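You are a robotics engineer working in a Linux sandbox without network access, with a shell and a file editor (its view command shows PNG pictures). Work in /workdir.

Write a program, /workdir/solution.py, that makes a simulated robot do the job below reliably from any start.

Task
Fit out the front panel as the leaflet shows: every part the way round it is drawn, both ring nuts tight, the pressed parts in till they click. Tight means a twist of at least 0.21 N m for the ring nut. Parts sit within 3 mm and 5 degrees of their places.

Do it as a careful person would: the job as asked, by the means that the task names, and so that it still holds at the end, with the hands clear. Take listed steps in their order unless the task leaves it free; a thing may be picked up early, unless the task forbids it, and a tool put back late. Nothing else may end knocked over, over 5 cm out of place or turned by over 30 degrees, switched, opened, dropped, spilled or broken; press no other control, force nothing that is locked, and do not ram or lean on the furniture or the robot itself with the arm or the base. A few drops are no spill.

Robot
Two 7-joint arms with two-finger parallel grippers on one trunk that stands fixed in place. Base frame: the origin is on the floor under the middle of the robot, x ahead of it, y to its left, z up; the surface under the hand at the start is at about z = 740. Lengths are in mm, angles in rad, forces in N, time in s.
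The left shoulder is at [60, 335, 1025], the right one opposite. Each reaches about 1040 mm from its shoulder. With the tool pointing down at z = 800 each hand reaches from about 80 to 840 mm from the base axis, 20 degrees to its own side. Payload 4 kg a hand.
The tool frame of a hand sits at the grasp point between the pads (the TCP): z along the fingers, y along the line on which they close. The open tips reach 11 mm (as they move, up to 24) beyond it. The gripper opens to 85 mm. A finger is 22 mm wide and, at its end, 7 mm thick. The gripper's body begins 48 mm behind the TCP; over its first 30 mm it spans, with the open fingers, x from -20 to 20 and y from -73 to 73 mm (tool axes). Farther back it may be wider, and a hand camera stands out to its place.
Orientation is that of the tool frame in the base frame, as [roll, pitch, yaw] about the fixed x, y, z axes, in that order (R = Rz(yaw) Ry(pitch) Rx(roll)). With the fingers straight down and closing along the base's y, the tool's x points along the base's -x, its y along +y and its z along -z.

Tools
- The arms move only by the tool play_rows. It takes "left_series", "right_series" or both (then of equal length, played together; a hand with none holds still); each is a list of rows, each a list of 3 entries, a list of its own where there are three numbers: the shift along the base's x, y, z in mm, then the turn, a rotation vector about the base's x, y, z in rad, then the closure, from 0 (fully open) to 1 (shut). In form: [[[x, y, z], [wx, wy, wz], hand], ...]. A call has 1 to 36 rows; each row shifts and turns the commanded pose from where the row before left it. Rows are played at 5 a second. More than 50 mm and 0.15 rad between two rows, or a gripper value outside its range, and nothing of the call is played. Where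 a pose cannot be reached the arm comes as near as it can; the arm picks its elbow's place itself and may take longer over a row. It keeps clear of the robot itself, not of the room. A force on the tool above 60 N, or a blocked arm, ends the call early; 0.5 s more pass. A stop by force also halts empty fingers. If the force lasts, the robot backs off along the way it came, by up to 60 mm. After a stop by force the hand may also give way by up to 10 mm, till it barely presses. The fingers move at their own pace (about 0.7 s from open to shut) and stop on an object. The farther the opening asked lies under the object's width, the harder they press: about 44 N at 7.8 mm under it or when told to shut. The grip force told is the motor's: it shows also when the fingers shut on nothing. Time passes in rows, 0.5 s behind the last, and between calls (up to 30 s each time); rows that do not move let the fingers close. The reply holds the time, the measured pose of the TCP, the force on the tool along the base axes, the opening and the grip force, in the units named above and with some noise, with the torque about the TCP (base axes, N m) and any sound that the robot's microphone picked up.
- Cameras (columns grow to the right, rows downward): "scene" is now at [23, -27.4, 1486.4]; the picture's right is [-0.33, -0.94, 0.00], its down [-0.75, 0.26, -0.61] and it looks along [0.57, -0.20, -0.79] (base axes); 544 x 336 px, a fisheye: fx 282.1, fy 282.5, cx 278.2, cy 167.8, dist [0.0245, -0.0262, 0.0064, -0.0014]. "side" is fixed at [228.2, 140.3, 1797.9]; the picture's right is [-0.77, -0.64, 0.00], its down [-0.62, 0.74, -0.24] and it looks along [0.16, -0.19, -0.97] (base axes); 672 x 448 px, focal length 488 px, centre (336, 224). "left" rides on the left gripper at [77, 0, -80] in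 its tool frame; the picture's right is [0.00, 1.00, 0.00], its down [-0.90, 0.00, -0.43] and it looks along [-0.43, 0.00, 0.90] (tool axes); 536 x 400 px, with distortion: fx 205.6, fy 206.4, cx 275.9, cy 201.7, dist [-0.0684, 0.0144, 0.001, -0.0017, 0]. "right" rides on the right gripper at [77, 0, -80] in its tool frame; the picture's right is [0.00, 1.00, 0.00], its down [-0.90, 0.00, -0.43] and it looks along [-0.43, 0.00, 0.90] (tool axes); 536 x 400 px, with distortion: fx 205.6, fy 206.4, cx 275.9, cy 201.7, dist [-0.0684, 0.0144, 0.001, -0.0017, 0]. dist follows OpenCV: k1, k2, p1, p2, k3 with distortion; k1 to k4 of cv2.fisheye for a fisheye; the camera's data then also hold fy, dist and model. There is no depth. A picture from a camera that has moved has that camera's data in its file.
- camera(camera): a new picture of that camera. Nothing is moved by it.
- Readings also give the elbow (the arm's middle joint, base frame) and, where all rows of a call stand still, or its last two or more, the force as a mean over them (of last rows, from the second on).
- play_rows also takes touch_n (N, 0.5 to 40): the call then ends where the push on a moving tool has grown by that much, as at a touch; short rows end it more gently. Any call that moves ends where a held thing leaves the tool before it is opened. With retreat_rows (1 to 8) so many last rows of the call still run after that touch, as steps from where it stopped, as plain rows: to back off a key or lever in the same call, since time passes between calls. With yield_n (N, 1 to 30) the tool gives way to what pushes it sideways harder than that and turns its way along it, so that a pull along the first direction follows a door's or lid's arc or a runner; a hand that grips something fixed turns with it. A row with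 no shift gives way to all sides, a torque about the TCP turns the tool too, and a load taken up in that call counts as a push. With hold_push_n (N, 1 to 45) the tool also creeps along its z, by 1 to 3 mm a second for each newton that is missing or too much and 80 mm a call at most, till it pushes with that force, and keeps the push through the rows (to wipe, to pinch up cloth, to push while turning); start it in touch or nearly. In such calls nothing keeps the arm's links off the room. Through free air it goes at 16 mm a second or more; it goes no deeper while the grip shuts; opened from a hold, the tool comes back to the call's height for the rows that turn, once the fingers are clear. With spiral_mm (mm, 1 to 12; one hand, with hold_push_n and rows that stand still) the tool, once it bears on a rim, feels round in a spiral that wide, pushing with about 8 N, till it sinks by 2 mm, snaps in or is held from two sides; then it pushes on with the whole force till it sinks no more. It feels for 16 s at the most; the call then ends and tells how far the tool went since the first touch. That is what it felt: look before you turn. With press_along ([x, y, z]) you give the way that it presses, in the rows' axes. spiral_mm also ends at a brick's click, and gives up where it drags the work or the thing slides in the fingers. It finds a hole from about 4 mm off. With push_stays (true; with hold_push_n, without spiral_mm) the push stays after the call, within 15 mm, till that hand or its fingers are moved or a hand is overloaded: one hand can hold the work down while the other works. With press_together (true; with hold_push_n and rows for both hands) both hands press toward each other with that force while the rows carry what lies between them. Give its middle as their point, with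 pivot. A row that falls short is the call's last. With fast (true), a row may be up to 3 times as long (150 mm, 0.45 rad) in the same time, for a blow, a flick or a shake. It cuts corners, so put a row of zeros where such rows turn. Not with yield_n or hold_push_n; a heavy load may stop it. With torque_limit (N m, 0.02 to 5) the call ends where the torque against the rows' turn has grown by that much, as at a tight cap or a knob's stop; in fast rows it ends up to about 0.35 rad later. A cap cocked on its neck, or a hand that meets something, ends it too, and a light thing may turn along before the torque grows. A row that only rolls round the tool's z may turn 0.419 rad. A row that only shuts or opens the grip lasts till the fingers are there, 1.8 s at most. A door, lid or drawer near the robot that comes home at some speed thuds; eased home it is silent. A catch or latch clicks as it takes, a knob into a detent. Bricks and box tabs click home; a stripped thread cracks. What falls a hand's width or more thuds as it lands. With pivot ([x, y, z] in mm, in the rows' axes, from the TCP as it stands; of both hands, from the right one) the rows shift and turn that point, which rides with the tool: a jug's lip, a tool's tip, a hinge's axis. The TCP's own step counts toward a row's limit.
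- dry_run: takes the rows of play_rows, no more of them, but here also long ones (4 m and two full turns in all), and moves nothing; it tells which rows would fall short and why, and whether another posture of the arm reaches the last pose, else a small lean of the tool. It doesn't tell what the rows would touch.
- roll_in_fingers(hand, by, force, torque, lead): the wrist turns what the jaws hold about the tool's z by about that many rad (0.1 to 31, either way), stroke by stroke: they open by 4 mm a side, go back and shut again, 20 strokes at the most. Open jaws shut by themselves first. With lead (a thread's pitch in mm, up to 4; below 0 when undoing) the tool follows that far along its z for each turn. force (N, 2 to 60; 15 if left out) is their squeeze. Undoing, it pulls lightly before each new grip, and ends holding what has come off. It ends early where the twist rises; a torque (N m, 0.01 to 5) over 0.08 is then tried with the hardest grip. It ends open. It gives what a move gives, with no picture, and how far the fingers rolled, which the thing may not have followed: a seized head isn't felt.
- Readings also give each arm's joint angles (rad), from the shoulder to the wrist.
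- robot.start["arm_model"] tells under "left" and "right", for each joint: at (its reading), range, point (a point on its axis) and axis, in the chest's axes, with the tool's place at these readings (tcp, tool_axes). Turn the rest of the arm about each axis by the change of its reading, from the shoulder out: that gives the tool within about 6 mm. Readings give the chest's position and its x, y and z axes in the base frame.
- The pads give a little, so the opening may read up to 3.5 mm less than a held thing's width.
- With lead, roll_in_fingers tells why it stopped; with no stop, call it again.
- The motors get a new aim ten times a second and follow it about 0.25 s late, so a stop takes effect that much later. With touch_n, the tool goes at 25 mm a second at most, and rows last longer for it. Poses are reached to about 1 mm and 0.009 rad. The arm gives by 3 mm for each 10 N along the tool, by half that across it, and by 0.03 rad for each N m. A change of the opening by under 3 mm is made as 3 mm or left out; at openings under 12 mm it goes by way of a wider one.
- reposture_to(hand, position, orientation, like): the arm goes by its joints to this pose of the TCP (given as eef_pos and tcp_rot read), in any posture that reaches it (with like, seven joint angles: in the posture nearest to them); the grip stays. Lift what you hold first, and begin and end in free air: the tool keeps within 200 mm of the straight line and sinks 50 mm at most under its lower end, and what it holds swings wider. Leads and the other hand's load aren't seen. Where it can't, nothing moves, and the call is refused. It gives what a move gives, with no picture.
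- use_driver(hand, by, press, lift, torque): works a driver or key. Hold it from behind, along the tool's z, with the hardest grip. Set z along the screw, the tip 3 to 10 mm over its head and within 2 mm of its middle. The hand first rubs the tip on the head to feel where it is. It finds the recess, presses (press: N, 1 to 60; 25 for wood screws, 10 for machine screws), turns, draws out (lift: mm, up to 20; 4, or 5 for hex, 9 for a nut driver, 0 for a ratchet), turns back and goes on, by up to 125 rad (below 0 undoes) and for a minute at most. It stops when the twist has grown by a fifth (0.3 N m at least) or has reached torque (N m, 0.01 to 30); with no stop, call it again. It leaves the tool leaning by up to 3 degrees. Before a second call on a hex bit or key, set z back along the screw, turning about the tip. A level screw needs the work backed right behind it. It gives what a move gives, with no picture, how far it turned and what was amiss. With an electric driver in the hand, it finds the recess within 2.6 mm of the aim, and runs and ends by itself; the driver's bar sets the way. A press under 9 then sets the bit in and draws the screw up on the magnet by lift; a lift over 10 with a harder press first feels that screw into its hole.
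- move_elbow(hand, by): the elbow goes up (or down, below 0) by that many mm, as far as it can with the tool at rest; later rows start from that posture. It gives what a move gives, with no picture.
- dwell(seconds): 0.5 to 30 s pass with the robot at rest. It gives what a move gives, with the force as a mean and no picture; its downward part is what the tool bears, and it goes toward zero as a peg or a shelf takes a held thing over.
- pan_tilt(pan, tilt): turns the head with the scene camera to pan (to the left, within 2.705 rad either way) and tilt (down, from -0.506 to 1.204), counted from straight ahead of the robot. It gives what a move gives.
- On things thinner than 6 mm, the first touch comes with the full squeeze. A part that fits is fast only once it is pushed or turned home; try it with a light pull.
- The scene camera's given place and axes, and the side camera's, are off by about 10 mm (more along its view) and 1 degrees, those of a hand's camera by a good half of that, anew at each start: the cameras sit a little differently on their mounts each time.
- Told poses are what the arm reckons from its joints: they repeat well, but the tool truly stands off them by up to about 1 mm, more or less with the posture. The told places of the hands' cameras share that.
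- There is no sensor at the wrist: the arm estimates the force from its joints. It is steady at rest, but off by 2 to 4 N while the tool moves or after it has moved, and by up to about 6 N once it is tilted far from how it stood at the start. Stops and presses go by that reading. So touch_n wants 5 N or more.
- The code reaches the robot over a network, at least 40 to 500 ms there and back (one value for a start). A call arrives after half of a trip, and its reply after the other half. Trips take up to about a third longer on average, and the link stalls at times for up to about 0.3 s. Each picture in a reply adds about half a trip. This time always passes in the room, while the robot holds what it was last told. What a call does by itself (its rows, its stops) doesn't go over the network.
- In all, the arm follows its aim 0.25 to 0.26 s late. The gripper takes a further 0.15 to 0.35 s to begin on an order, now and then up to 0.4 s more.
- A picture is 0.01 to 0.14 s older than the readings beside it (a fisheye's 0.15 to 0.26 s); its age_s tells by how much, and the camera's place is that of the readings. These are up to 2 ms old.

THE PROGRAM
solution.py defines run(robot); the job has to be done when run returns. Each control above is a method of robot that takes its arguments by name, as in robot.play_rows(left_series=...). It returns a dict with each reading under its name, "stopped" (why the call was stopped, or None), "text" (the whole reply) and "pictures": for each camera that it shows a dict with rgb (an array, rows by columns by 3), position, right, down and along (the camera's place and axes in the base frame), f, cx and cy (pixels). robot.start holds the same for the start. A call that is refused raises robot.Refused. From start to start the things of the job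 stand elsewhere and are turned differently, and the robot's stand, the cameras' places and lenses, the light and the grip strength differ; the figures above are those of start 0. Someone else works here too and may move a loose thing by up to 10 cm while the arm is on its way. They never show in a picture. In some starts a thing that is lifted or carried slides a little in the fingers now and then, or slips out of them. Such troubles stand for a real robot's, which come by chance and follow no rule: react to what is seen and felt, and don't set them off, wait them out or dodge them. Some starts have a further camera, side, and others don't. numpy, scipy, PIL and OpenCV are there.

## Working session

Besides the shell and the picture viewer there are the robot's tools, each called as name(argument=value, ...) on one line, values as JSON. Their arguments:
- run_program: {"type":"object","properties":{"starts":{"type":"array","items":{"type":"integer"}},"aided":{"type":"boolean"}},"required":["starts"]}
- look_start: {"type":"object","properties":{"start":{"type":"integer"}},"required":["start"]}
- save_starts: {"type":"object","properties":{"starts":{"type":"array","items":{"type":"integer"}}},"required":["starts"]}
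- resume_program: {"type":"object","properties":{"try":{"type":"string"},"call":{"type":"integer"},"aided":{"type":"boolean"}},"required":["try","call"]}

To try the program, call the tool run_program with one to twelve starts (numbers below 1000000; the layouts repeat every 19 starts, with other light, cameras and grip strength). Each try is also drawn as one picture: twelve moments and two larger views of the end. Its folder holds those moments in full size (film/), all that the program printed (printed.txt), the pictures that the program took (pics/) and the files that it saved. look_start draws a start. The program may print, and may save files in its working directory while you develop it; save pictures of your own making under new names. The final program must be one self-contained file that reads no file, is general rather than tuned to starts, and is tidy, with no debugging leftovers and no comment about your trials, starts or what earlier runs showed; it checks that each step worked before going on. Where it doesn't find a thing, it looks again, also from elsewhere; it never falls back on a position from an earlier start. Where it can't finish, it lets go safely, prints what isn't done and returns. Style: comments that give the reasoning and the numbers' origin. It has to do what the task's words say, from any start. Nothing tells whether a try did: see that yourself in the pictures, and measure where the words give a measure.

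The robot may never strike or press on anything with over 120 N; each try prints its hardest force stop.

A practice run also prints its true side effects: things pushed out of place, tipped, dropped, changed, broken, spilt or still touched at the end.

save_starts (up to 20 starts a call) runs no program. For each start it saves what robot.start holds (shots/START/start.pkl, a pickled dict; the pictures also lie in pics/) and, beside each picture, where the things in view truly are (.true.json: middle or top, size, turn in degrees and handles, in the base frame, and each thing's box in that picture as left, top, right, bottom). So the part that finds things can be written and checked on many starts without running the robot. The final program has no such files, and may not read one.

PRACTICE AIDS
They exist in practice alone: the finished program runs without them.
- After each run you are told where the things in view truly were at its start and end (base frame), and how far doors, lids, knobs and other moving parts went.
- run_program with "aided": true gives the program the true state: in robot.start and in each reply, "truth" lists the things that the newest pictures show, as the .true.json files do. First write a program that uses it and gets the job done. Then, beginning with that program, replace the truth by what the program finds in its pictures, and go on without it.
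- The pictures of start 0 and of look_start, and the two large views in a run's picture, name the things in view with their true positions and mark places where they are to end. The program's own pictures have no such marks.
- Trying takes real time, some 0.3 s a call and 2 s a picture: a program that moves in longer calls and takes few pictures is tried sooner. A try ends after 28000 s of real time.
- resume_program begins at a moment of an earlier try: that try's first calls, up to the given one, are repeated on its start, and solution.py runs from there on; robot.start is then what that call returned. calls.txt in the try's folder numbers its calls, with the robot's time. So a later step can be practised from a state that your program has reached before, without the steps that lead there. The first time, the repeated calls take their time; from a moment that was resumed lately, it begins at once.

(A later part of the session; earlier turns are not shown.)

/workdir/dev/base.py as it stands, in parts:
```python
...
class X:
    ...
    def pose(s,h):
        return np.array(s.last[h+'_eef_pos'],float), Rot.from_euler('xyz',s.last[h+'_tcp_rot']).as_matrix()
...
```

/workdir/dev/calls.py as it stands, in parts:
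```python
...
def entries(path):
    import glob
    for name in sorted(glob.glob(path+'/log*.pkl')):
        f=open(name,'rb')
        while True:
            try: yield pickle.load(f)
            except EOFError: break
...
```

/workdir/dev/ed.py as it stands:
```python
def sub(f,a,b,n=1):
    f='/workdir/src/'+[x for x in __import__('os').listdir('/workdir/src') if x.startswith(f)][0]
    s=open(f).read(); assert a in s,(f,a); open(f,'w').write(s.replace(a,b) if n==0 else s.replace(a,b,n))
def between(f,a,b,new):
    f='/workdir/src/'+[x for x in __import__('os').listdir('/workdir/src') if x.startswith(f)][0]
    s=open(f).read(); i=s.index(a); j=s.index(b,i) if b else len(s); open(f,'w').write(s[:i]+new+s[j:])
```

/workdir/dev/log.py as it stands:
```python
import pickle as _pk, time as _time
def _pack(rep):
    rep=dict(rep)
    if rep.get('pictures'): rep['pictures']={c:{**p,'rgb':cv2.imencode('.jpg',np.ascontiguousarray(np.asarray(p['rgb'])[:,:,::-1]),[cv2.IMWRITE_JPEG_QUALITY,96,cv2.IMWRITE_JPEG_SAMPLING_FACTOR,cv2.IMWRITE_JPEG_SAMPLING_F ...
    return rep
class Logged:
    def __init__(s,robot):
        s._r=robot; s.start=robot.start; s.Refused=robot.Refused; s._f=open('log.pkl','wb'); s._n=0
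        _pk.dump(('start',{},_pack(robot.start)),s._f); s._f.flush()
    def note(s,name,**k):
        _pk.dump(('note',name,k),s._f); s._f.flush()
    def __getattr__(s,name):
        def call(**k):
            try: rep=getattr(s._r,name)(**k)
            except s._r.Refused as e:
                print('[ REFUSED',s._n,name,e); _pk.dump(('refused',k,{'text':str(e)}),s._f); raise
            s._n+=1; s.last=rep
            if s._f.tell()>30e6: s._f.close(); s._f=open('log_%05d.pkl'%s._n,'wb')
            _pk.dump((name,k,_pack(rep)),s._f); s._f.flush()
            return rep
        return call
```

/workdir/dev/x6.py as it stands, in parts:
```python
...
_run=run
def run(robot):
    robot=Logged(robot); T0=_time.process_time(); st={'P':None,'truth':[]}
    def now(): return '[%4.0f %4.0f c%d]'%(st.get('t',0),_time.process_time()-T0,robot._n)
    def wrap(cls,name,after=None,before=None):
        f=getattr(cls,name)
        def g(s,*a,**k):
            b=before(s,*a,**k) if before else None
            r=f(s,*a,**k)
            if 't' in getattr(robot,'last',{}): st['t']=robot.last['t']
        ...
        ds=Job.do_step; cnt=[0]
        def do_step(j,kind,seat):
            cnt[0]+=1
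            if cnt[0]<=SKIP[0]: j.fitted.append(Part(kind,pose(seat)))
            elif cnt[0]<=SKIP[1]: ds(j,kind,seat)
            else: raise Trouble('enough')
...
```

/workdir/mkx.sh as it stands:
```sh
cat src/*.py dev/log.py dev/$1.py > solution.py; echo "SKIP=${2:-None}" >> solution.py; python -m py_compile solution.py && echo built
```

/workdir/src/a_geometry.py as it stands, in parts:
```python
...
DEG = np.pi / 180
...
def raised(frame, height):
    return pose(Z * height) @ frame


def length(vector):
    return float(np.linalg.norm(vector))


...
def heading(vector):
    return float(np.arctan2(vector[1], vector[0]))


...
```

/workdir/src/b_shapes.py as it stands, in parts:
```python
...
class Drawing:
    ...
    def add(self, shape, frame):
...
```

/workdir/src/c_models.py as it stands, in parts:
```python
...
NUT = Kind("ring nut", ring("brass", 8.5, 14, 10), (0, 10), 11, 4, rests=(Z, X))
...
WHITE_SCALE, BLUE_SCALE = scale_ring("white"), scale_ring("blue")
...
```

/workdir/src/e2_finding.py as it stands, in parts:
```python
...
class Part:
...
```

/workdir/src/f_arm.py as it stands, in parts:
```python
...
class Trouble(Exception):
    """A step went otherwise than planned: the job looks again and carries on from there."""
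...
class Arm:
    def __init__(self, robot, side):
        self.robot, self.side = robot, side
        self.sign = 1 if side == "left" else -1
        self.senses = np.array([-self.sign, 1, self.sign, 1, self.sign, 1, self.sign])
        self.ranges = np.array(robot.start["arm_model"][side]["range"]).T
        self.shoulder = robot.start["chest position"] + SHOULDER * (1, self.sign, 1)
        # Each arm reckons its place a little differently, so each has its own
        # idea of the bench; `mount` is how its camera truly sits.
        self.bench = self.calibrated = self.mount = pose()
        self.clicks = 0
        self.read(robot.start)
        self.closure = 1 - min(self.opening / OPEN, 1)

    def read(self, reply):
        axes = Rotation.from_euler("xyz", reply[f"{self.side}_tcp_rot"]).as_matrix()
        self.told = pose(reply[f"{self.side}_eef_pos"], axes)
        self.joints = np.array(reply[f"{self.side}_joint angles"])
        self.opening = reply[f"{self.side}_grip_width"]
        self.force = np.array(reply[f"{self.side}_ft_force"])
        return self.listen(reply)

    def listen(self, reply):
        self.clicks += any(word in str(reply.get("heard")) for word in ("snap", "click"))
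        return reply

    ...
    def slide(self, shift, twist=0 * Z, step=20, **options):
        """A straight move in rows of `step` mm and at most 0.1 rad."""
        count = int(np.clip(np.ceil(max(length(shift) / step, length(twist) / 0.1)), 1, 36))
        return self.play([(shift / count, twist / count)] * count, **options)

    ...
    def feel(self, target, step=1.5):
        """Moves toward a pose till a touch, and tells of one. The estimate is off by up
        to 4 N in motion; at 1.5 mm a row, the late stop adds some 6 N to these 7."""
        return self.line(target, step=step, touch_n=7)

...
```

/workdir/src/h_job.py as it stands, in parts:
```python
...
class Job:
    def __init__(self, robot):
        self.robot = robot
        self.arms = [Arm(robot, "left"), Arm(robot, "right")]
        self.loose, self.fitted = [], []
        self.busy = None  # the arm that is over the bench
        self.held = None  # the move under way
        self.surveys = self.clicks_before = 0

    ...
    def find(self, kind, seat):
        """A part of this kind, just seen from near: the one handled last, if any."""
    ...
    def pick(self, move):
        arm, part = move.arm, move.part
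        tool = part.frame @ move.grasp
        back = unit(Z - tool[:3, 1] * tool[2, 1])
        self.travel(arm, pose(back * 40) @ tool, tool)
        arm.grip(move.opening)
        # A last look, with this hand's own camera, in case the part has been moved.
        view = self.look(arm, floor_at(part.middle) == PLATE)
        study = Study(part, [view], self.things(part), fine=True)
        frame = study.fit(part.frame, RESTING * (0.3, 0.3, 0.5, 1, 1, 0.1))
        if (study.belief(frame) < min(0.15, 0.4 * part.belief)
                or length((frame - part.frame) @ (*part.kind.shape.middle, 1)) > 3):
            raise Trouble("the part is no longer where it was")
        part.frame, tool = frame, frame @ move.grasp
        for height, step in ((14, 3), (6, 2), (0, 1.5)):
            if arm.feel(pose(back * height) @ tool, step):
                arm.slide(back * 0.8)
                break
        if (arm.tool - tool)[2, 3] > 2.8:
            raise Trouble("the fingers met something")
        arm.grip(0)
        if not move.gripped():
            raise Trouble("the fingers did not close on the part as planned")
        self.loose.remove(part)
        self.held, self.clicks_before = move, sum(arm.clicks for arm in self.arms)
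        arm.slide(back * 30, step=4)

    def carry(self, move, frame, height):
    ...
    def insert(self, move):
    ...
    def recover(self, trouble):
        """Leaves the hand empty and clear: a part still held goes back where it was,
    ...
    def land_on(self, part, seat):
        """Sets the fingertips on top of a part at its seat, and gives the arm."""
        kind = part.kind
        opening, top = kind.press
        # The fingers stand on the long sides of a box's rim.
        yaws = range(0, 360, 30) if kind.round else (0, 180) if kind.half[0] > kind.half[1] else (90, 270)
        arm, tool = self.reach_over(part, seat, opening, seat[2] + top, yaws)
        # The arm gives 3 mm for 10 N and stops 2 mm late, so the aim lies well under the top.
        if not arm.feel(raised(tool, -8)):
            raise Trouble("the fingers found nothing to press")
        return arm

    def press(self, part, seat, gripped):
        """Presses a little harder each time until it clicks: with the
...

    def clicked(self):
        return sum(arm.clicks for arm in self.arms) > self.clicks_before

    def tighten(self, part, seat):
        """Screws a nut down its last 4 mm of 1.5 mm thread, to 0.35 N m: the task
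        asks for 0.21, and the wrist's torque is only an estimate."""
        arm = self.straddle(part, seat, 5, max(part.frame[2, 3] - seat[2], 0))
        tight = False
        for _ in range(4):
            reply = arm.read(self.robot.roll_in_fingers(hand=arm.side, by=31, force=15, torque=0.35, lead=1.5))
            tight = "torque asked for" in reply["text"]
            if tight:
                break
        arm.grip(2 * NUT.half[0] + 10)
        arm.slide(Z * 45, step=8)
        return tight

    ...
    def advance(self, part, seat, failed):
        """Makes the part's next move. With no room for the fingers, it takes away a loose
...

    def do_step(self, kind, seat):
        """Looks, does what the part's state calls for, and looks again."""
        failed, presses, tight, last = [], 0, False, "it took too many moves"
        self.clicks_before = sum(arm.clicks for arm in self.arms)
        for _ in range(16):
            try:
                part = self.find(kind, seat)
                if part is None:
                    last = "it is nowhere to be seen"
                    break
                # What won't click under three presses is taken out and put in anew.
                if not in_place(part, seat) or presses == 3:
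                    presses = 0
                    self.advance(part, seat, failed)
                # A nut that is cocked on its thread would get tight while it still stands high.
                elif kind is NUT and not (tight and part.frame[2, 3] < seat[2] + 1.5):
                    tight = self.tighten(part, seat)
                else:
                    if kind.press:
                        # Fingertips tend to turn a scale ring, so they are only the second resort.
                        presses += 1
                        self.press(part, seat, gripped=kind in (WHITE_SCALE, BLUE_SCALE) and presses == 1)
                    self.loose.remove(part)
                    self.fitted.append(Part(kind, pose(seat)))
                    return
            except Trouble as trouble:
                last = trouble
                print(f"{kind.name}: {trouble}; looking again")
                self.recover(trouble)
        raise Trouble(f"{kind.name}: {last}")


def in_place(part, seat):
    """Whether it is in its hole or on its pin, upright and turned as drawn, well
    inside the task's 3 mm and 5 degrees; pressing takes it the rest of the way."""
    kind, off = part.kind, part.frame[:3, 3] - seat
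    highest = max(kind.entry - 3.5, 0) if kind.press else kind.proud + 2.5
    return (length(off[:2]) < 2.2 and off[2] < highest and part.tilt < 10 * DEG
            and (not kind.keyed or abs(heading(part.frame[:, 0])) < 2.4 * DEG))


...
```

run_program(starts=[21,22,27,35,37,39,42,49], aided=true)

```text
start 21: the program ran to its end; ended at 2203 s after 1025 calls; force stops 0; side effects: none; picture: runs/019_start21/film.png
truly, at the start (base frame, mm): black insulating ring middle [323.0, -55.0, 759.0], turned -90.0 degrees; red insulating ring middle [323.0, -125.0, 759.0], turned -90.0 degrees; vent louvre middle [499.0, 318.0, 765.0], turned -77.0 degrees; current meter middle [404.0, 431.0, 761.0], turned 73.0 degrees; rocker switch middle [416.0, 310.0, 762.0], turned -135.0 degrees; green lamp middle [307.0, 353.0, 761.0], turned 138.0 degrees; yellow lamp middle [251.0, 138.0, 761.0], turned 16.0 degrees; dust cap middle [408.0, 188.0, 763.0], turned -128.0 degrees; dust cap middle [245.0, 348.0, 763.0], turned 49.0 degrees; white scale ring middle [483.0, -55.0, 759.0], turned -90.0 degrees; blue scale ring middle [500.0, -110.0, 759.0], turned 155.0 degrees; pointer knob middle [445.0, -181.0, 763.0], turned 84.0 degrees; pointer knob middle [236.0, 53.0, 763.0], turned -70.0 degrees; ring nut middle [323.0, -195.0, 760.0], turned -90.0 degrees; ring nut middle [403.0, -195.0, 760.0], turned -90.0 degrees; panel plate middle [398.0, 90.0, 783.0], turned -90.0 degrees
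truly, at the end (base frame, mm): black insulating ring middle [326.0, 130.0, 787.0], turned -92.0 degrees; red insulating ring middle [326.0, 50.0, 787.0], turned -89.0 degrees; vent louvre middle [388.0, 90.0, 787.0], turned -90.0 degrees; current meter middle [478.0, 112.0, 780.0], turned -90.0 degrees; rocker switch middle [438.0, 90.0, 782.0], turned -90.0 degrees; green lamp middle [478.0, 64.0, 782.0], turned 136.0 degrees; yellow lamp middle [478.0, 38.0, 782.0], turned -118.0 degrees; dust cap middle [326.0, 50.0, 804.0], turned 142.0 degrees; dust cap middle [326.0, 130.0, 804.0], turned 59.0 degrees; white scale ring middle [438.0, 132.0, 787.0], turned -90.0 degrees; blue scale ring middle [438.0, 48.0, 787.0], turned -90.0 degrees; pointer knob middle [438.0, 132.0, 800.0], turned -89.0 degrees; pointer knob middle [438.0, 48.0, 800.0], turned -90.0 degrees; ring nut middle [326.0, 130.0, 797.0], turned -97.0 degrees; ring nut middle [326.0, 50.0, 797.0], turned -99.0 degrees
The panel is fitted out. 1 [2198  378 c1023]

start 22: the program ran to its end; ended at 2127 s after 962 calls; force stops 0; side effects: none; picture: runs/019_start22/film.png
truly, at the start (base frame, mm): black insulating ring middle [373.0, -55.0, 759.0], turned -90.0 degrees; red insulating ring middle [373.0, -125.0, 759.0], turned -90.0 degrees; vent louvre middle [509.0, 355.0, 765.0], turned -102.0 degrees; current meter middle [438.0, 255.0, 770.0], turned -90.0 degrees; rocker switch middle [484.0, 221.0, 762.0], turned 38.0 degrees; green lamp middle [416.0, 408.0, 761.0], turned 122.0 degrees; yellow lamp middle [295.0, 396.0, 761.0], turned -53.0 degrees; dust cap middle [478.0, 185.0, 763.0], turned -75.0 degrees; dust cap middle [370.0, 433.0, 748.0],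 turned 47.0 degrees; white scale ring middle [533.0, -55.0, 759.0], turned -90.0 degrees; blue scale ring middle [526.0, -109.0, 759.0], turned -100.0 degrees; pointer knob middle [329.0, -280.0, 748.0], turned -11.0 degrees; pointer knob middle [326.0, -89.0, 763.0], turned 155.0 degrees; ring nut middle [373.0, -195.0, 760.0], turned -90.0 degrees; ring nut middle [453.0, -195.0, 760.0], turned -90.0 degrees; panel plate middle [448.0, 90.0, 783.0], turned -90.0 degrees
truly, at the end (base frame, mm): black insulating ring middle [376.0, 130.0, 787.0], turned -95.0 degrees; red insulating ring middle [377.0, 51.0, 787.0], turned -85.0 degrees; vent louvre middle [438.0, 91.0, 787.0], turned -90.0 degrees; current meter middle [528.0, 113.0, 780.0], turned -90.0 degrees; rocker switch middle [488.0, 91.0, 782.0], turned -90.0 degrees; green lamp middle [529.0, 65.0, 782.0], turned -74.0 degrees; yellow lamp middle [529.0, 39.0, 782.0], turned -124.0 degrees; dust cap middle [376.0, 131.0, 804.0], turned -151.0 degrees; dust cap middle [377.0, 51.0, 804.0], turned 146.0 degrees; white scale ring middle [488.0, 133.0, 787.0], turned -90.0 degrees; blue scale ring middle [489.0, 49.0, 787.0], turned -89.0 degrees; pointer knob middle [489.0, 49.0, 800.0], turned -91.0 degrees; pointer knob middle [488.0, 133.0, 800.0], turned -90.0 degrees; ring nut middle [376.0, 131.0, 797.0], turned -97.0 degrees; ring nut middle [377.0, 51.0, 797.0], turned -101.0 degrees
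The panel is fitted out. 1 [2119  372 c962]

start 27: the program ran to its end; ended at 2441 s after 1089 calls; force stops 0; side effects: none; picture: runs/019_start27/film.png
truly, at the start (base frame, mm): black insulating ring middle [473.0, -155.0, 759.0], turned -90.0 degrees; red insulating ring middle [473.0, -225.0, 759.0], turned -90.0 degrees; vent louvre middle [615.0, 137.0, 765.0], turned 107.0 degrees; current meter middle [413.0, 327.0, 762.0], turned 65.0 degrees; rocker switch middle [516.0, 329.0, 752.0], turned 106.0 degrees; green lamp middle [395.0, 23.0, 761.0], turned -163.0 degrees; yellow lamp middle [543.0, -120.0, 761.0], turned -12.0 degrees; dust cap middle [570.0, 321.0, 751.0], turned 140.0 degrees; dust cap middle [387.0, 67.0, 763.0], turned 140.0 degrees; white scale ring middle [633.0, -155.0, 759.0], turned -90.0 degrees; blue scale ring middle [653.0, -232.0, 759.0], turned 100.0 degrees; pointer knob middle [399.0, -267.0, 763.0], turned 34.0 degrees; pointer knob middle [584.0, -360.0, 748.0], turned 167.0 degrees; ring nut middle [473.0, -307.0, 760.0], turned -134.0 degrees; ring nut middle [567.0, -313.0, 760.0], turned -176.0 degrees; panel plate middle [548.0, -10.0, 783.0], turned -90.0 degrees
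truly, at the end (base frame, mm): black insulating ring middle [476.0, 30.0, 787.0], turned -84.0 degrees; red insulating ring middle [477.0, -50.0, 787.0], turned -86.0 degrees; vent louvre middle [538.0, -10.0, 787.0], turned -90.0 degrees; current meter middle [628.0, 12.0, 780.0], turned -90.0 degrees; rocker switch middle [588.0, -10.0, 782.0], turned -90.0 degrees; green lamp middle [628.0, -36.0, 782.0], turned -151.0 degrees; yellow lamp middle [628.0, -62.0, 782.0], turned -62.0 degrees; dust cap middle [476.0, -50.0, 804.0], turned -95.0 degrees; dust cap middle [476.0, 30.0, 804.0], turned 168.0 degrees; white scale ring middle [588.0, 32.0, 787.0], turned -90.0 degrees; blue scale ring middle [588.0, -52.0, 787.0], turned -90.0 degrees; pointer knob middle [588.0, -52.0, 800.0], turned -89.0 degrees; pointer knob middle [588.0, 32.0, 800.0], turned -91.0 degrees; ring nut middle [476.0, 30.0, 797.0], turned -139.0 degrees; ring nut middle [476.0, -50.0, 797.0], turned -174.0 degrees
The panel is fitted out. 1 [2429  455 c1089]

start 35: the program ran to its end; ended at 2276 s after 1041 calls; force stops 0; side effects: none; picture: runs/019_start35/film.png
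truly, at the start (base frame, mm): black insulating ring middle [323.0, -55.0, 759.0], turned -90.0 degrees; red insulating ring middle [323.0, -125.0, 759.0], turned -90.0 degrees; vent louvre middle [489.0, 358.0, 765.0], turned -119.0 degrees; current meter middle [436.0, 246.0, 768.0], turned -73.0 degrees; rocker switch middle [256.0, 227.0, 762.0], turned 80.0 degrees; green lamp middle [394.0, 317.0, 761.0], turned -12.0 degrees; yellow lamp middle [287.0, 228.0, 761.0], turned -2.0 degrees; dust cap middle [261.0, 105.0, 763.0], turned -132.0 degrees; dust cap middle [267.0, 450.0, 748.0], turned 91.0 degrees; white scale ring middle [483.0, -55.0, 759.0], turned -90.0 degrees; blue scale ring middle [483.0, -125.0, 759.0], turned -90.0 degrees; pointer knob middle [266.0, -38.0, 763.0], turned -2.0 degrees; pointer knob middle [519.0, -174.0, 763.0], turned 100.0 degrees; ring nut middle [323.0, -195.0, 760.0], turned -90.0 degrees; ring nut middle [421.0, -181.0, 760.0], turned -104.0 degrees; leaflet middle [664.0, 90.0, 888.0], turned -90.0 degrees
truly, at the end (base frame, mm): black insulating ring middle [326.0, 130.0, 787.0], turned -93.0 degrees; red insulating ring middle [326.0, 50.0, 787.0], turned -90.0 degrees; vent louvre middle [388.0, 90.0, 787.0], turned -90.0 degrees; current meter middle [478.0, 112.0, 780.0], turned -90.0 degrees; rocker switch middle [438.0, 90.0, 782.0], turned -90.0 degrees; green lamp middle [478.0, 64.0, 782.0], turned -55.0 degrees; yellow lamp middle [478.0, 38.0, 782.0], turned -104.0 degrees; dust cap middle [326.0, 130.0, 804.0], turned 159.0 degrees; dust cap middle [326.0, 50.0, 804.0], turned 152.0 degrees; white scale ring middle [438.0, 132.0, 787.0], turned -89.0 degrees; blue scale ring middle [438.0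, 48.0, 787.0], turned -90.0 degrees; pointer knob middle [438.0, 132.0, 800.0], turned -90.0 degrees; pointer knob middle [438.0, 48.0, 800.0], turned -91.0 degrees; ring nut middle [326.0, 50.0, 797.0], turned -90.0 degrees; ring nut middle [326.0, 130.0, 797.0], turned -118.0 degrees
blue scale ring: it did not click; looking again
The panel is fitted out. 2 [2270  422 c1041]

start 37: the program ran to its end; ended at 2145 s after 1037 calls; force stops 0; side effects: none; picture: runs/019_start37/film.png
truly, at the start (base frame, mm): black insulating ring middle [323.0, -205.0, 759.0], turned -90.0 degrees; red insulating ring middle [323.0, -275.0, 759.0], turned -90.0 degrees; vent louvre middle [520.0, 191.0, 765.0], turned -86.0 degrees; current meter middle [380.0, 277.0, 762.0], turned -39.0 degrees; rocker switch middle [379.0, 218.0, 762.0], turned -156.0 degrees; green lamp middle [228.0, 155.0, 761.0], turned 25.0 degrees; yellow lamp middle [231.0, -141.0, 761.0], turned -163.0 degrees; dust cap middle [264.0, 203.0, 763.0], turned 38.0 degrees; dust cap middle [389.0, 149.0, 763.0], turned -87.0 degrees; white scale ring middle [483.0, -205.0, 759.0], turned -90.0 degrees; blue scale ring middle [483.0, -275.0, 759.0], turned -90.0 degrees; pointer knob middle [279.0, 59.0, 763.0], turned -101.0 degrees; pointer knob middle [397.0, -414.0, 748.0], turned -107.0 degrees; ring nut middle [341.0, -344.0, 760.0], turned -145.0 degrees; ring nut middle [403.0, -345.0, 760.0], turned -90.0 degrees; leaflet middle [664.0, -60.0, 888.0], turned -90.0 degrees
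truly, at the end (base frame, mm): black insulating ring middle [326.0, -20.0, 787.0], turned -95.0 degrees; red insulating ring middle [326.0, -100.0, 787.0], turned -85.0 degrees; vent louvre middle [388.0, -60.0, 787.0], turned -90.0 degrees; current meter middle [478.0, -38.0, 780.0], turned -90.0 degrees; rocker switch middle [438.0, -60.0, 782.0], turned -91.0 degrees; green lamp middle [478.0, -86.0, 782.0], turned 79.0 degrees; yellow lamp middle [478.0, -112.0, 782.0], turned -104.0 degrees; dust cap middle [326.0, -20.0, 804.0], turned -23.0 degrees; dust cap middle [326.0, -100.0, 804.0], turned -144.0 degrees; white scale ring middle [438.0, -18.0, 787.0], turned -89.0 degrees; blue scale ring middle [438.0, -102.0, 787.0], turned -89.0 degrees; pointer knob middle [438.0, -102.0, 800.0], turned -91.0 degrees; pointer knob middle [438.0, -18.0, 800.0], turned -89.0 degrees; ring nut middle [326.0, -20.0, 797.0], turned -146.0 degrees; ring nut middle [326.0, -100.0, 797.0], turned -102.0 degrees
rocker switch: the part is no longer where it was; looking again
The panel is fitted out. 2 [2134  639 c1037]

start 39: the program ran to its end; ended at 2294 s after 1048 calls; force stops 0; side effects: none; picture: runs/019_start39/film.png
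truly, at the start (base frame, mm): black insulating ring middle [423.0, -105.0, 759.0], turned -90.0 degrees; red insulating ring middle [423.0, -175.0, 759.0], turned -90.0 degrees; vent louvre middle [574.0, 262.0, 765.0], turned 88.0 degrees; current meter middle [510.0, 393.0, 754.0], turned -179.0 degrees; rocker switch middle [455.0, 229.0, 762.0], turned 155.0 degrees; green lamp middle [370.0, 378.0, 746.0], turned 48.0 degrees; yellow lamp middle [463.0, -85.0, 761.0], turned 51.0 degrees; dust cap middle [385.0, 385.0, 748.0], turned 147.0 degrees; dust cap middle [327.0, 46.0, 763.0], turned -18.0 degrees; white scale ring middle [567.0, -115.0, 759.0], turned 163.0 degrees; blue scale ring middle [571.0, -188.0, 759.0], turned -4.0 degrees; pointer knob middle [386.0, -111.0, 763.0], turned -89.0 degrees; pointer knob middle [411.0, -58.0, 763.0], turned 70.0 degrees; ring nut middle [423.0, -245.0, 760.0], turned -90.0 degrees; ring nut middle [503.0, -245.0, 760.0], turned -90.0 degrees; panel plate middle [498.0, 40.0, 783.0], turned -90.0 degrees
truly, at the end (base frame, mm): black insulating ring middle [426.0, 80.0, 787.0], turned -93.0 degrees; red insulating ring middle [427.0, -1.0, 787.0], turned -84.0 degrees; vent louvre middle [488.0, 40.0, 787.0], turned -90.0 degrees; current meter middle [578.0, 62.0, 780.0], turned -90.0 degrees; rocker switch middle [538.0, 40.0, 782.0], turned -90.0 degrees; green lamp middle [578.0, 14.0, 782.0], turned 11.0 degrees; yellow lamp middle [578.0, -12.0, 782.0], turned -150.0 degrees; dust cap middle [426.0, 0.0, 804.0], turned -138.0 degrees; dust cap middle [426.0, 80.0, 804.0], turned 27.0 degrees; white scale ring middle [538.0, 82.0, 787.0], turned -92.0 degrees; blue scale ring middle [538.0, -2.0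, 787.0], turned -91.0 degrees; pointer knob middle [538.0, 82.0, 800.0], turned -89.0 degrees; pointer knob middle [538.0, -2.0, 800.0], turned -89.0 degrees; ring nut middle [426.0, 80.0, 797.0], turned -91.0 degrees; ring nut middle [426.0, 0.0, 797.0], turned -100.0 degrees
dust cap: there is no clear way for the hand; looking again
white scale ring: it did not click; looking again
The panel is fitted out. 3 [2287  435 c1048]

start 42: the program ran to its end; ended at 2302 s after 1026 calls; force stops 0; side effects: none; picture: runs/019_start42/film.png
truly, at the start (base frame, mm): black insulating ring middle [473.0, -105.0, 759.0], turned -90.0 degrees; red insulating ring middle [473.0, -175.0, 759.0], turned -90.0 degrees; vent louvre middle [628.0, 338.0, 765.0], turned 108.0 degrees; current meter middle [588.0, 174.0, 768.0], turned 148.0 degrees; rocker switch middle [504.0, 275.0, 762.0], turned -173.0 degrees; green lamp middle [535.0, 155.0, 761.0], turned -85.0 degrees; yellow lamp middle [400.0, 344.0, 761.0], turned -145.0 degrees; dust cap middle [582.0, 240.0, 763.0], turned 40.0 degrees; dust cap middle [383.0, 174.0, 763.0], turned 11.0 degrees; white scale ring middle [633.0, -105.0, 759.0], turned -90.0 degrees; blue scale ring middle [633.0, -175.0, 759.0], turned -90.0 degrees; pointer knob middle [400.0, -142.0, 763.0], turned 33.0 degrees; pointer knob middle [516.0, -340.0, 748.0], turned 151.0 degrees; ring nut middle [473.0, -245.0, 760.0], turned -90.0 degrees; ring nut middle [553.0, -245.0, 760.0], turned -90.0 degrees; panel plate middle [548.0, 40.0, 783.0], turned -90.0 degrees
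truly, at the end (base frame, mm): black insulating ring middle [476.0, 81.0, 787.0], turned -94.0 degrees; red insulating ring middle [477.0, 1.0, 787.0], turned -89.0 degrees; vent louvre middle [538.0, 40.0, 787.0], turned -90.0 degrees; current meter middle [628.0, 62.0, 780.0], turned -90.0 degrees; rocker switch middle [588.0, 40.0, 782.0], turned -90.0 degrees; green lamp middle [628.0, 14.0, 782.0], turned -75.0 degrees; yellow lamp middle [628.0, -12.0, 782.0], turned 163.0 degrees; dust cap middle [476.0, 0.0, 804.0], turned -130.0 degrees; dust cap middle [476.0, 80.0, 804.0], turned -111.0 degrees; white scale ring middle [588.0, 82.0, 787.0], turned -90.0 degrees; blue scale ring middle [588.0, -2.0, 787.0], turned -89.0 degrees; pointer knob middle [588.0, -2.0, 800.0], turned -90.0 degrees; pointer knob middle [588.0, 82.0, 800.0], turned -91.0 degrees; ring nut middle [476.0, 80.0, 797.0], turned -94.0 degrees; ring nut middle [476.0, 0.0, 797.0], turned -91.0 degrees
vent louvre: the part does not go in; looking again
blue scale ring: it did not click; looking again
The panel is fitted out. 3 [2287  424 c1023]

start 49: the program ran to its end; ended at 1987 s after 963 calls; force stops 0; side effects: none; picture: runs/019_start49/film.png
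truly, at the start (base frame, mm): black insulating ring middle [435.0, -173.0, 759.0], turned 72.0 degrees; red insulating ring middle [433.0, -236.0, 759.0], turned 165.0 degrees; vent louvre middle [577.0, 250.0, 765.0], turned 81.0 degrees; current meter middle [371.0, 355.0, 753.0], turned -140.0 degrees; rocker switch middle [428.0, 343.0, 747.0], turned 84.0 degrees; green lamp middle [332.0, 113.0, 761.0], turned 159.0 degrees; yellow lamp middle [469.0, 92.0, 761.0], turned 27.0 degrees; dust cap middle [509.0, 224.0, 763.0], turned -173.0 degrees; dust cap middle [467.0, 342.0, 748.0], turned 19.0 degrees; white scale ring middle [583.0, -155.0, 759.0], turned -90.0 degrees; blue scale ring middle [583.0, -225.0, 759.0], turned -90.0 degrees; pointer knob middle [331.0, -68.0, 763.0], turned -56.0 degrees; pointer knob middle [348.0, -225.0, 763.0], turned 34.0 degrees; ring nut middle [423.0, -295.0, 760.0], turned -90.0 degrees; ring nut middle [529.0, -292.0, 760.0], turned -120.0 degrees; panel plate middle [498.0, -10.0, 783.0], turned -90.0 degrees
truly, at the end (base frame, mm): black insulating ring middle [427.0, 31.0, 787.0], turned 63.0 degrees; red insulating ring middle [427.0, -49.0, 787.0], turned 160.0 degrees; vent louvre middle [489.0, -9.0, 787.0], turned -90.0 degrees; current meter middle [579.0, 13.0, 780.0], turned -90.0 degrees; rocker switch middle [539.0, -9.0, 782.0], turned -90.0 degrees; green lamp middle [579.0, -35.0, 782.0], turned 90.0 degrees; yellow lamp middle [579.0, -61.0, 782.0], turned -75.0 degrees; dust cap middle [427.0, 31.0, 804.0], turned 16.0 degrees; dust cap middle [427.0, -49.0, 804.0], turned -166.0 degrees; white scale ring middle [539.0, 33.0, 787.0], turned -90.0 degrees; blue scale ring middle [539.0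, -51.0, 787.0], turned -89.0 degrees; pointer knob middle [539.0, -51.0, 800.0], turned -89.0 degrees; pointer knob middle [539.0, 33.0, 800.0], turned -90.0 degrees; ring nut middle [427.0, 31.0, 797.0], turned -87.0 degrees; ring nut middle [427.0, -49.0, 797.0], turned -129.0 degrees
white scale ring: it did not click; looking again
The panel is fitted out. 2 [1976  389 c963]
```

```bash
cd /workdir && export OMP_NUM_THREADS=1 && grep -h "pressed 5:3[0-3]" runs/019_start*/trace.txt | cut -c17-220; cat > dev/t34.py <<'EOF'
import sys,glob,numpy as np; sys.path.insert(0,'dev')
from calls import entries
from scipy.spatial.transform import Rotation as R
np.set_printoptions(suppress=True,precision=1,linewidth=200)
for run in sys.argv[1:]:
    L=[(name,k,r) for name,k,r in entries(run) if name not in('note','start','refused')]
    for i,(name,k,r) in enumerate(L):
        if name=='play_rows' and k.get('hold_push_n')==5:
            s='left' if 'left_series' in k else 'right'
            if not 13<r[s+'_grip_width']<18: continue
            M=R.from_euler('xyz',r[s+'_tcp_rot']).as_matrix(); p=np.array(r[s+'_eef_pos']); o=''
            def yaw(r):
                t=min((t for t in r['truth'] if 'scale' in t['name']),key=lambda t:np.linalg.norm(np.array(t['centre'])-p)); return t['yaw']+90
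            for j in range(i-2,i+8):
                q=L[j][2]
                o+=' |%s y%.0f'%(((np.array(q[s+'_eef_pos'])-p)@M)[:2],yaw(q))
            print(run[-2:],i,s[0],(M[2,:2]*57.3),o)
EOF
python dev/t34.py runs/018_start31 runs/019_start{35,39,42,49}
```

```text
   pressed 5:31.4 10:31.3 15:31.2 20:31.2 25:31.1 30:30.2* 1:30.3
   pressed 5:31.8 10:31.7 15:31.6 20:31.6 25:30.4* 1:30.5
   pressed 5:31.7 10:31.6 15:31.6 20:31.5 25:31.5 30:31.4 35:29.4* 1:29.4
   pressed 5:31.4 10:31.3 15:31.2 20:31.1 25:31.1 30:30.0* 1:30.0
   pressed 5:30.8 10:30.8 15:30.7 20:30.7 25:30.7 30:30.7 35:29.5* 1:29.4
   pressed 5:31.4 10:31.3 15:31.3 20:31.2 25:31.1 30:30.3* 1:30.4
   pressed 5:32.0 10:31.9 15:31.8 20:30.8* 1:30.8
   pressed 5:30.4 10:30.3 15:30.3 20:30.2 25:30.2 30:30.1 35:29.2 1:29.6 5:36.5 10:36.4 15:36.4 20:36.3 25:36.2 30:36.2 35:35.1* 1:35.2
   pressed 5:31.3 10:31.2 15:31.2 20:31.1 25:31.1 30:31.0 35:29.4* 1:29.5
   pressed 5:32.4 10:32.3 15:32.2 20:32.2 25:32.1 30:32.1 35:29.9* 1:29.9
   pressed 5:31.3 10:31.3 15:31.3 20:31.2 25:31.2 30:31.1 35:28.6 1:29.1 5:36.8 10:36.8 15:36.7 20:36.7 25:36.6 30:36.5 35:36.5 40:35.8* 1:36.4
   pressed 5:31.8 10:31.7 15:31.7 20:31.6 25:31.6 30:31.5 35:30.4* 1:30.4
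   pressed 5:31.2 10:31.2 15:31.1 20:31.1 25:31.0 30:29.9* 1:29.9
   pressed 5:31.8 10:31.8 15:31.7 20:31.7 25:31.6 30:31.6 35:29.6 1:30.3 5:36.9 10:36.9 15:36.8 20:36.8 25:36.7 30:36.6 35:35.8* 1:35.9
   pressed 5:32.0 10:32.0 15:31.9 20:31.9 25:31.8 30:31.8 35:31.6 1:32.6 5:37.0 10:36.9 15:36.9 20:36.8 25:36.7 30:36.6 35:36.5 40:35.5* 1:37.9
   pressed 5:30.8 10:30.8 15:30.7 20:30.6 25:30.6 30:29.7* 1:29.8
31 924 l [-0.3 -0. ]  |[-0.7 -0.6] y-1 |[ 0.3 -0.1] y-1 |[0. 0.] y-1 |[0.3 0.1] y-1 |[0.6 0. ] y-1 |[0.5 0. ] y-1 |[0.5 0.1] y-1 |[0.5 0.1] y-1 |[ 0.3 -1.1] y-1 |[ 0.2 -1.4] y-1
35 926 l [ 0. -0.]  |[-0.5 -0.1] y0 |[-0.1 -0. ] y0 |[0. 0.] y0 |[-0.   0.1] y0 |[-0.   0.2] y0 |[-0.   0.2] y0 |[-0.1  0.2] y0 |[-0.1  0.2] y0 |[-0.6  0.1] y0 |[-0.4 -0.2] y0
39 878 l [-0.2  0. ]  |[ 0.1 -0.5] y-1 |[-0.4 -0.2] y-1 |[0. 0.] y-1 |[-0.2 -0. ] y-2 |[-0.2 -0. ] y-2 |[-0.3 -0. ] y-2 |[-0.3 -0. ] y-2 |[-0.3 -0. ] y-2 |[-0.4 -0.1] y-2 |[-0.5 -0.1] y-2
42 904 r [ 0.2 -0. ]  |[-1.2  0.6] y1 |[-0.2 -0. ] y1 |[0. 0.] y1 |[0.1 0. ] y1 |[0.2 0.1] y1 |[0.2 0. ] y1 |[ 0.1 -0.1] y1 |[0.1 0.1] y1 |[-0.5  0.2] y1 |[-0.2  0.3] y1
49 804 r [0.4 0.1]  |[-0.4  0.2] y0 |[0.  0.2] y0 |[0. 0.] y0 |[-0. -0.] y0 |[-0. -0.] y0 |[-0.1  0. ] y0 |[-0.1 -0.1] y0 |[-0.2 -0.2] y0 |[-0.3 -0.2] y0 |[-0.5 -0.1] y0
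```

```bash
cd /workdir && export OMP_NUM_THREADS=1 && cat > /tmp/e.py <<'EOF'
exec(open('/workdir/dev/ed.py').read())
sub('h_','''        # The arm gives 3 mm for 10 N and stops 2 mm late, so the aim lies well under the top.
        if not arm.feel(raised(tool, -8)):''','''        # The arm gives 3 mm for 10 N, so the aim lies well under the top.
        if not arm.feel(raised(tool, -8), step=0.7):''')
sub('h_','''        self.held, self.clicks_before = move, sum(arm.clicks for arm in self.arms)
        arm.slide(back * 30, step=4)
''','''        self.held = move
        arm.slide(back * 30, step=4)
        self.forget_clicks()
''')
between('h_','    def clicked(self):','    def tighten(','''    def clicked(self):
        return any(arm.clicked for arm in self.arms)

    def forget_clicks(self):
        for arm in self.arms:
            arm.clicked = False

''')
sub('h_','self.surveys = self.clicks_before = 0','self.surveys = 0')
sub('f_','        self.clicks = 0\n','        self.clicked = False\n')
sub('f_','self.clicks += any(','self.clicked |= any(')
between('h_','    def do_step(','def run(robot)','''    def do_step(self, kind, seat):
        """Looks, does what the part's state calls for, and looks again."""
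        failed, presses, tight, last = [], 0, False, "it took too many moves"
        self.forget_clicks()
        for _ in range(18):
            try:
                part = self.find(kind, seat)
                if part is None:
                    last = "it is nowhere to be seen"
                    break
                home = presses > 0 and self.clicked()
                # What won't click under three presses is taken out and put in anew.
                if not in_place(part, seat, home) or presses >= 3 and not home:
                    self.advance(part, seat, failed)
                    presses, tight = 0, False
                # A nut that is cocked on its thread would get tight while it still stands high.
                elif kind is NUT and not (tight and part.frame[2, 3] < seat[2] + 1.5):
                    tight = self.tighten(part, seat)
                elif kind.press and not home:
                    # Fingertips tend to turn a scale ring, so they are only the second resort.
                    presses += 1
                    self.press(part, seat, gripped=kind in (WHITE_SCALE, BLUE_SCALE) and presses == 1)
                else:
                    self.loose.remove(part)
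                    self.fitted.append(Part(kind, pose(seat)))
                    return
            except Trouble as trouble:
                last = trouble
                print(f"{kind.name}: {trouble}; looking again")
                self.recover(trouble)
        raise Trouble(f"{kind.name}: {last}")


def in_place(part, seat, home):
    """Whether it is in its hole or on its pin, upright and turned as drawn. Until it is
    pressed `home`, it has to be well inside the task's 3 mm and 5 degrees."""
    kind, off = part.kind, part.frame[:3, 3] - seat
    aside, turned = (3, 4.5 * DEG) if home else (2.2, 2.4 * DEG)
    highest = max(kind.entry - 3.5, 0) if kind.press else kind.proud + 2.5
    return (length(off[:2]) < aside and off[2] < highest and part.tilt < 10 * DEG
            and (not kind.keyed or abs(heading(part.frame[:, 0])) < turned))


''')
EOF
python /tmp/e.py; grep -n "clicks" src/*.py dev/x6.py | cut -c1-120; grep -n "white scale\|pressed" runs/019_start49/trace.txt | tail -12 | cut -c1-120
cp dev/x6.py dev/x7.py; cat >> dev/x7.py <<'EOF'
_ip=in_place; _once=set()
def in_place(part,seat,home):
    if home and part.kind not in _once:
        _once.add(part.kind); print('FORCED reject'); return False
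    return _ip(part,seat,home)
EOF
sh mkx.sh x7 "(11,14)"
```

```text
src/h_job.py:237:        self.forget_clicks()
src/h_job.py:371:        """Presses a little harder each time until it clicks: with the
src/h_job.py:402:    def forget_clicks(self):
src/h_job.py:443:        self.forget_clicks()
75:[1260  279 c551]   pressed 5:37.7 10:37.5 15:37.1 20:36.5* 1:37.0
82:[1348  289 c602]   pressed 5:39.1 10:39.0 15:38.9 20:38.8 25:37.9* 1:38.7
89:[1449  300 c657]   pressed 5:42.2 10:42.0 15:41.2* 1:41.4
101:[1595  335 c736]   pressed 5:42.1 10:41.9 15:41.4 20:40.7* 1:41.8
102:[1624  343 c748] see white scale ring at [  85.2 -144.9    0.1] tilt 0 yaw -0.0 b 0.76 TRUE d[0.2 0.1 0.1] tilt 0 ya
107:[1675  348 c774] see white scale ring at [40.7 42.  29.9] tilt 0 yaw 0.1 b 0.40 TRUE d[-0.3 -1.   0.9] tilt 0 yaw 0.
108:white scale ring: it did not click; looking again
109:[1709  352 c798] see white scale ring at [40.2 41.6 29.8] tilt 0 yaw -0.1 b 0.41 TRUE d[-0.7 -0.4  0.8] tilt 0 yaw 0
110:[1740  353 c816]   pressed 5:32.0 10:32.0 15:31.9 20:31.9 25:31.8 30:31.8 35:31.6 1:32.6 5:37.0 10:36.9 15:36.9 20:3
117:[1817  367 c864]   pressed 5:30.8 10:30.8 15:30.7 20:30.6 25:30.6 30:29.7* 1:29.8
124:[1902  379 c911]   pressed 5:54.4 10:54.2 15:54.2 20:53.2* 1:55.5
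131:[1976  389 c960]   pressed 5:54.1 10:54.0 15:53.9 20:53.7 25:52.9* 1:55.4
built
```

resume_program(try="019_start49", call=736, aided=true)

```text
start 49: the program ran to its end; ended at 2623 s after 363 calls; force stops 0; side effects: none; picture: runs/020_start49/film.png
truly, at the start (base frame, mm): black insulating ring middle [435.0, -173.0, 759.0], turned 72.0 degrees; red insulating ring middle [433.0, -236.0, 759.0], turned 165.0 degrees; vent louvre middle [577.0, 250.0, 765.0], turned 81.0 degrees; current meter middle [371.0, 355.0, 753.0], turned -140.0 degrees; rocker switch middle [428.0, 343.0, 747.0], turned 84.0 degrees; green lamp middle [332.0, 113.0, 761.0], turned 159.0 degrees; yellow lamp middle [469.0, 92.0, 761.0], turned 27.0 degrees; dust cap middle [509.0, 224.0, 763.0], turned -173.0 degrees; dust cap middle [467.0, 342.0, 748.0], turned 19.0 degrees; white scale ring middle [583.0, -155.0, 759.0], turned -90.0 degrees; blue scale ring middle [583.0, -225.0, 759.0], turned -90.0 degrees; pointer knob middle [331.0, -68.0, 763.0], turned -56.0 degrees; pointer knob middle [348.0, -225.0, 763.0], turned 34.0 degrees; ring nut middle [423.0, -295.0, 760.0], turned -90.0 degrees; ring nut middle [529.0, -292.0, 760.0], turned -120.0 degrees; panel plate middle [498.0, -10.0, 783.0], turned -90.0 degrees
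truly, at the end (base frame, mm): black insulating ring middle [430.0, 49.0, 791.0], turned 59.0 degrees; red insulating ring middle [425.0, -31.0, 783.0], turned 156.0 degrees; vent louvre middle [489.0, 5.0, 789.0], turned -94.0 degrees; current meter middle [580.0, 22.0, 788.0], turned -94.0 degrees; rocker switch middle [539.0, 2.0, 787.0], turned -94.0 degrees; green lamp middle [577.0, -26.0, 786.0], turned 87.0 degrees; yellow lamp middle [576.0, -52.0, 783.0], turned -79.0 degrees; dust cap middle [429.0, 47.0, 807.0], turned 12.0 degrees; dust cap middle [424.0, -32.0, 799.0], turned -170.0 degrees; white scale ring middle [541.0, 43.0, 796.0], turned -91.0 degrees; blue scale ring middle [583.0, -225.0, 759.0], turned -90.0 degrees; pointer knob middle [331.0, -68.0, 763.0], turned -56.0 degrees; pointer knob middle [348.0, -225.0, 763.0], turned 34.0 degrees; ring nut middle [429.0, 48.0, 800.0], turned -91.0 degrees; ring nut middle [424.0, -32.0, 792.0], turned -133.0 degrees
white scale ring: no grip reaches it; looking again
white scale ring: no grip reaches it; looking again
white scale ring: no grip reaches it; looking again
white scale ring: no grip reaches it; looking again
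white scale ring: no grip reaches it; looking again
Stopped: white scale ring: no grip reaches it
Not done: white scale ring, blue scale ring, pointer knob, pointer knob 18 [2613  899 c363]
```

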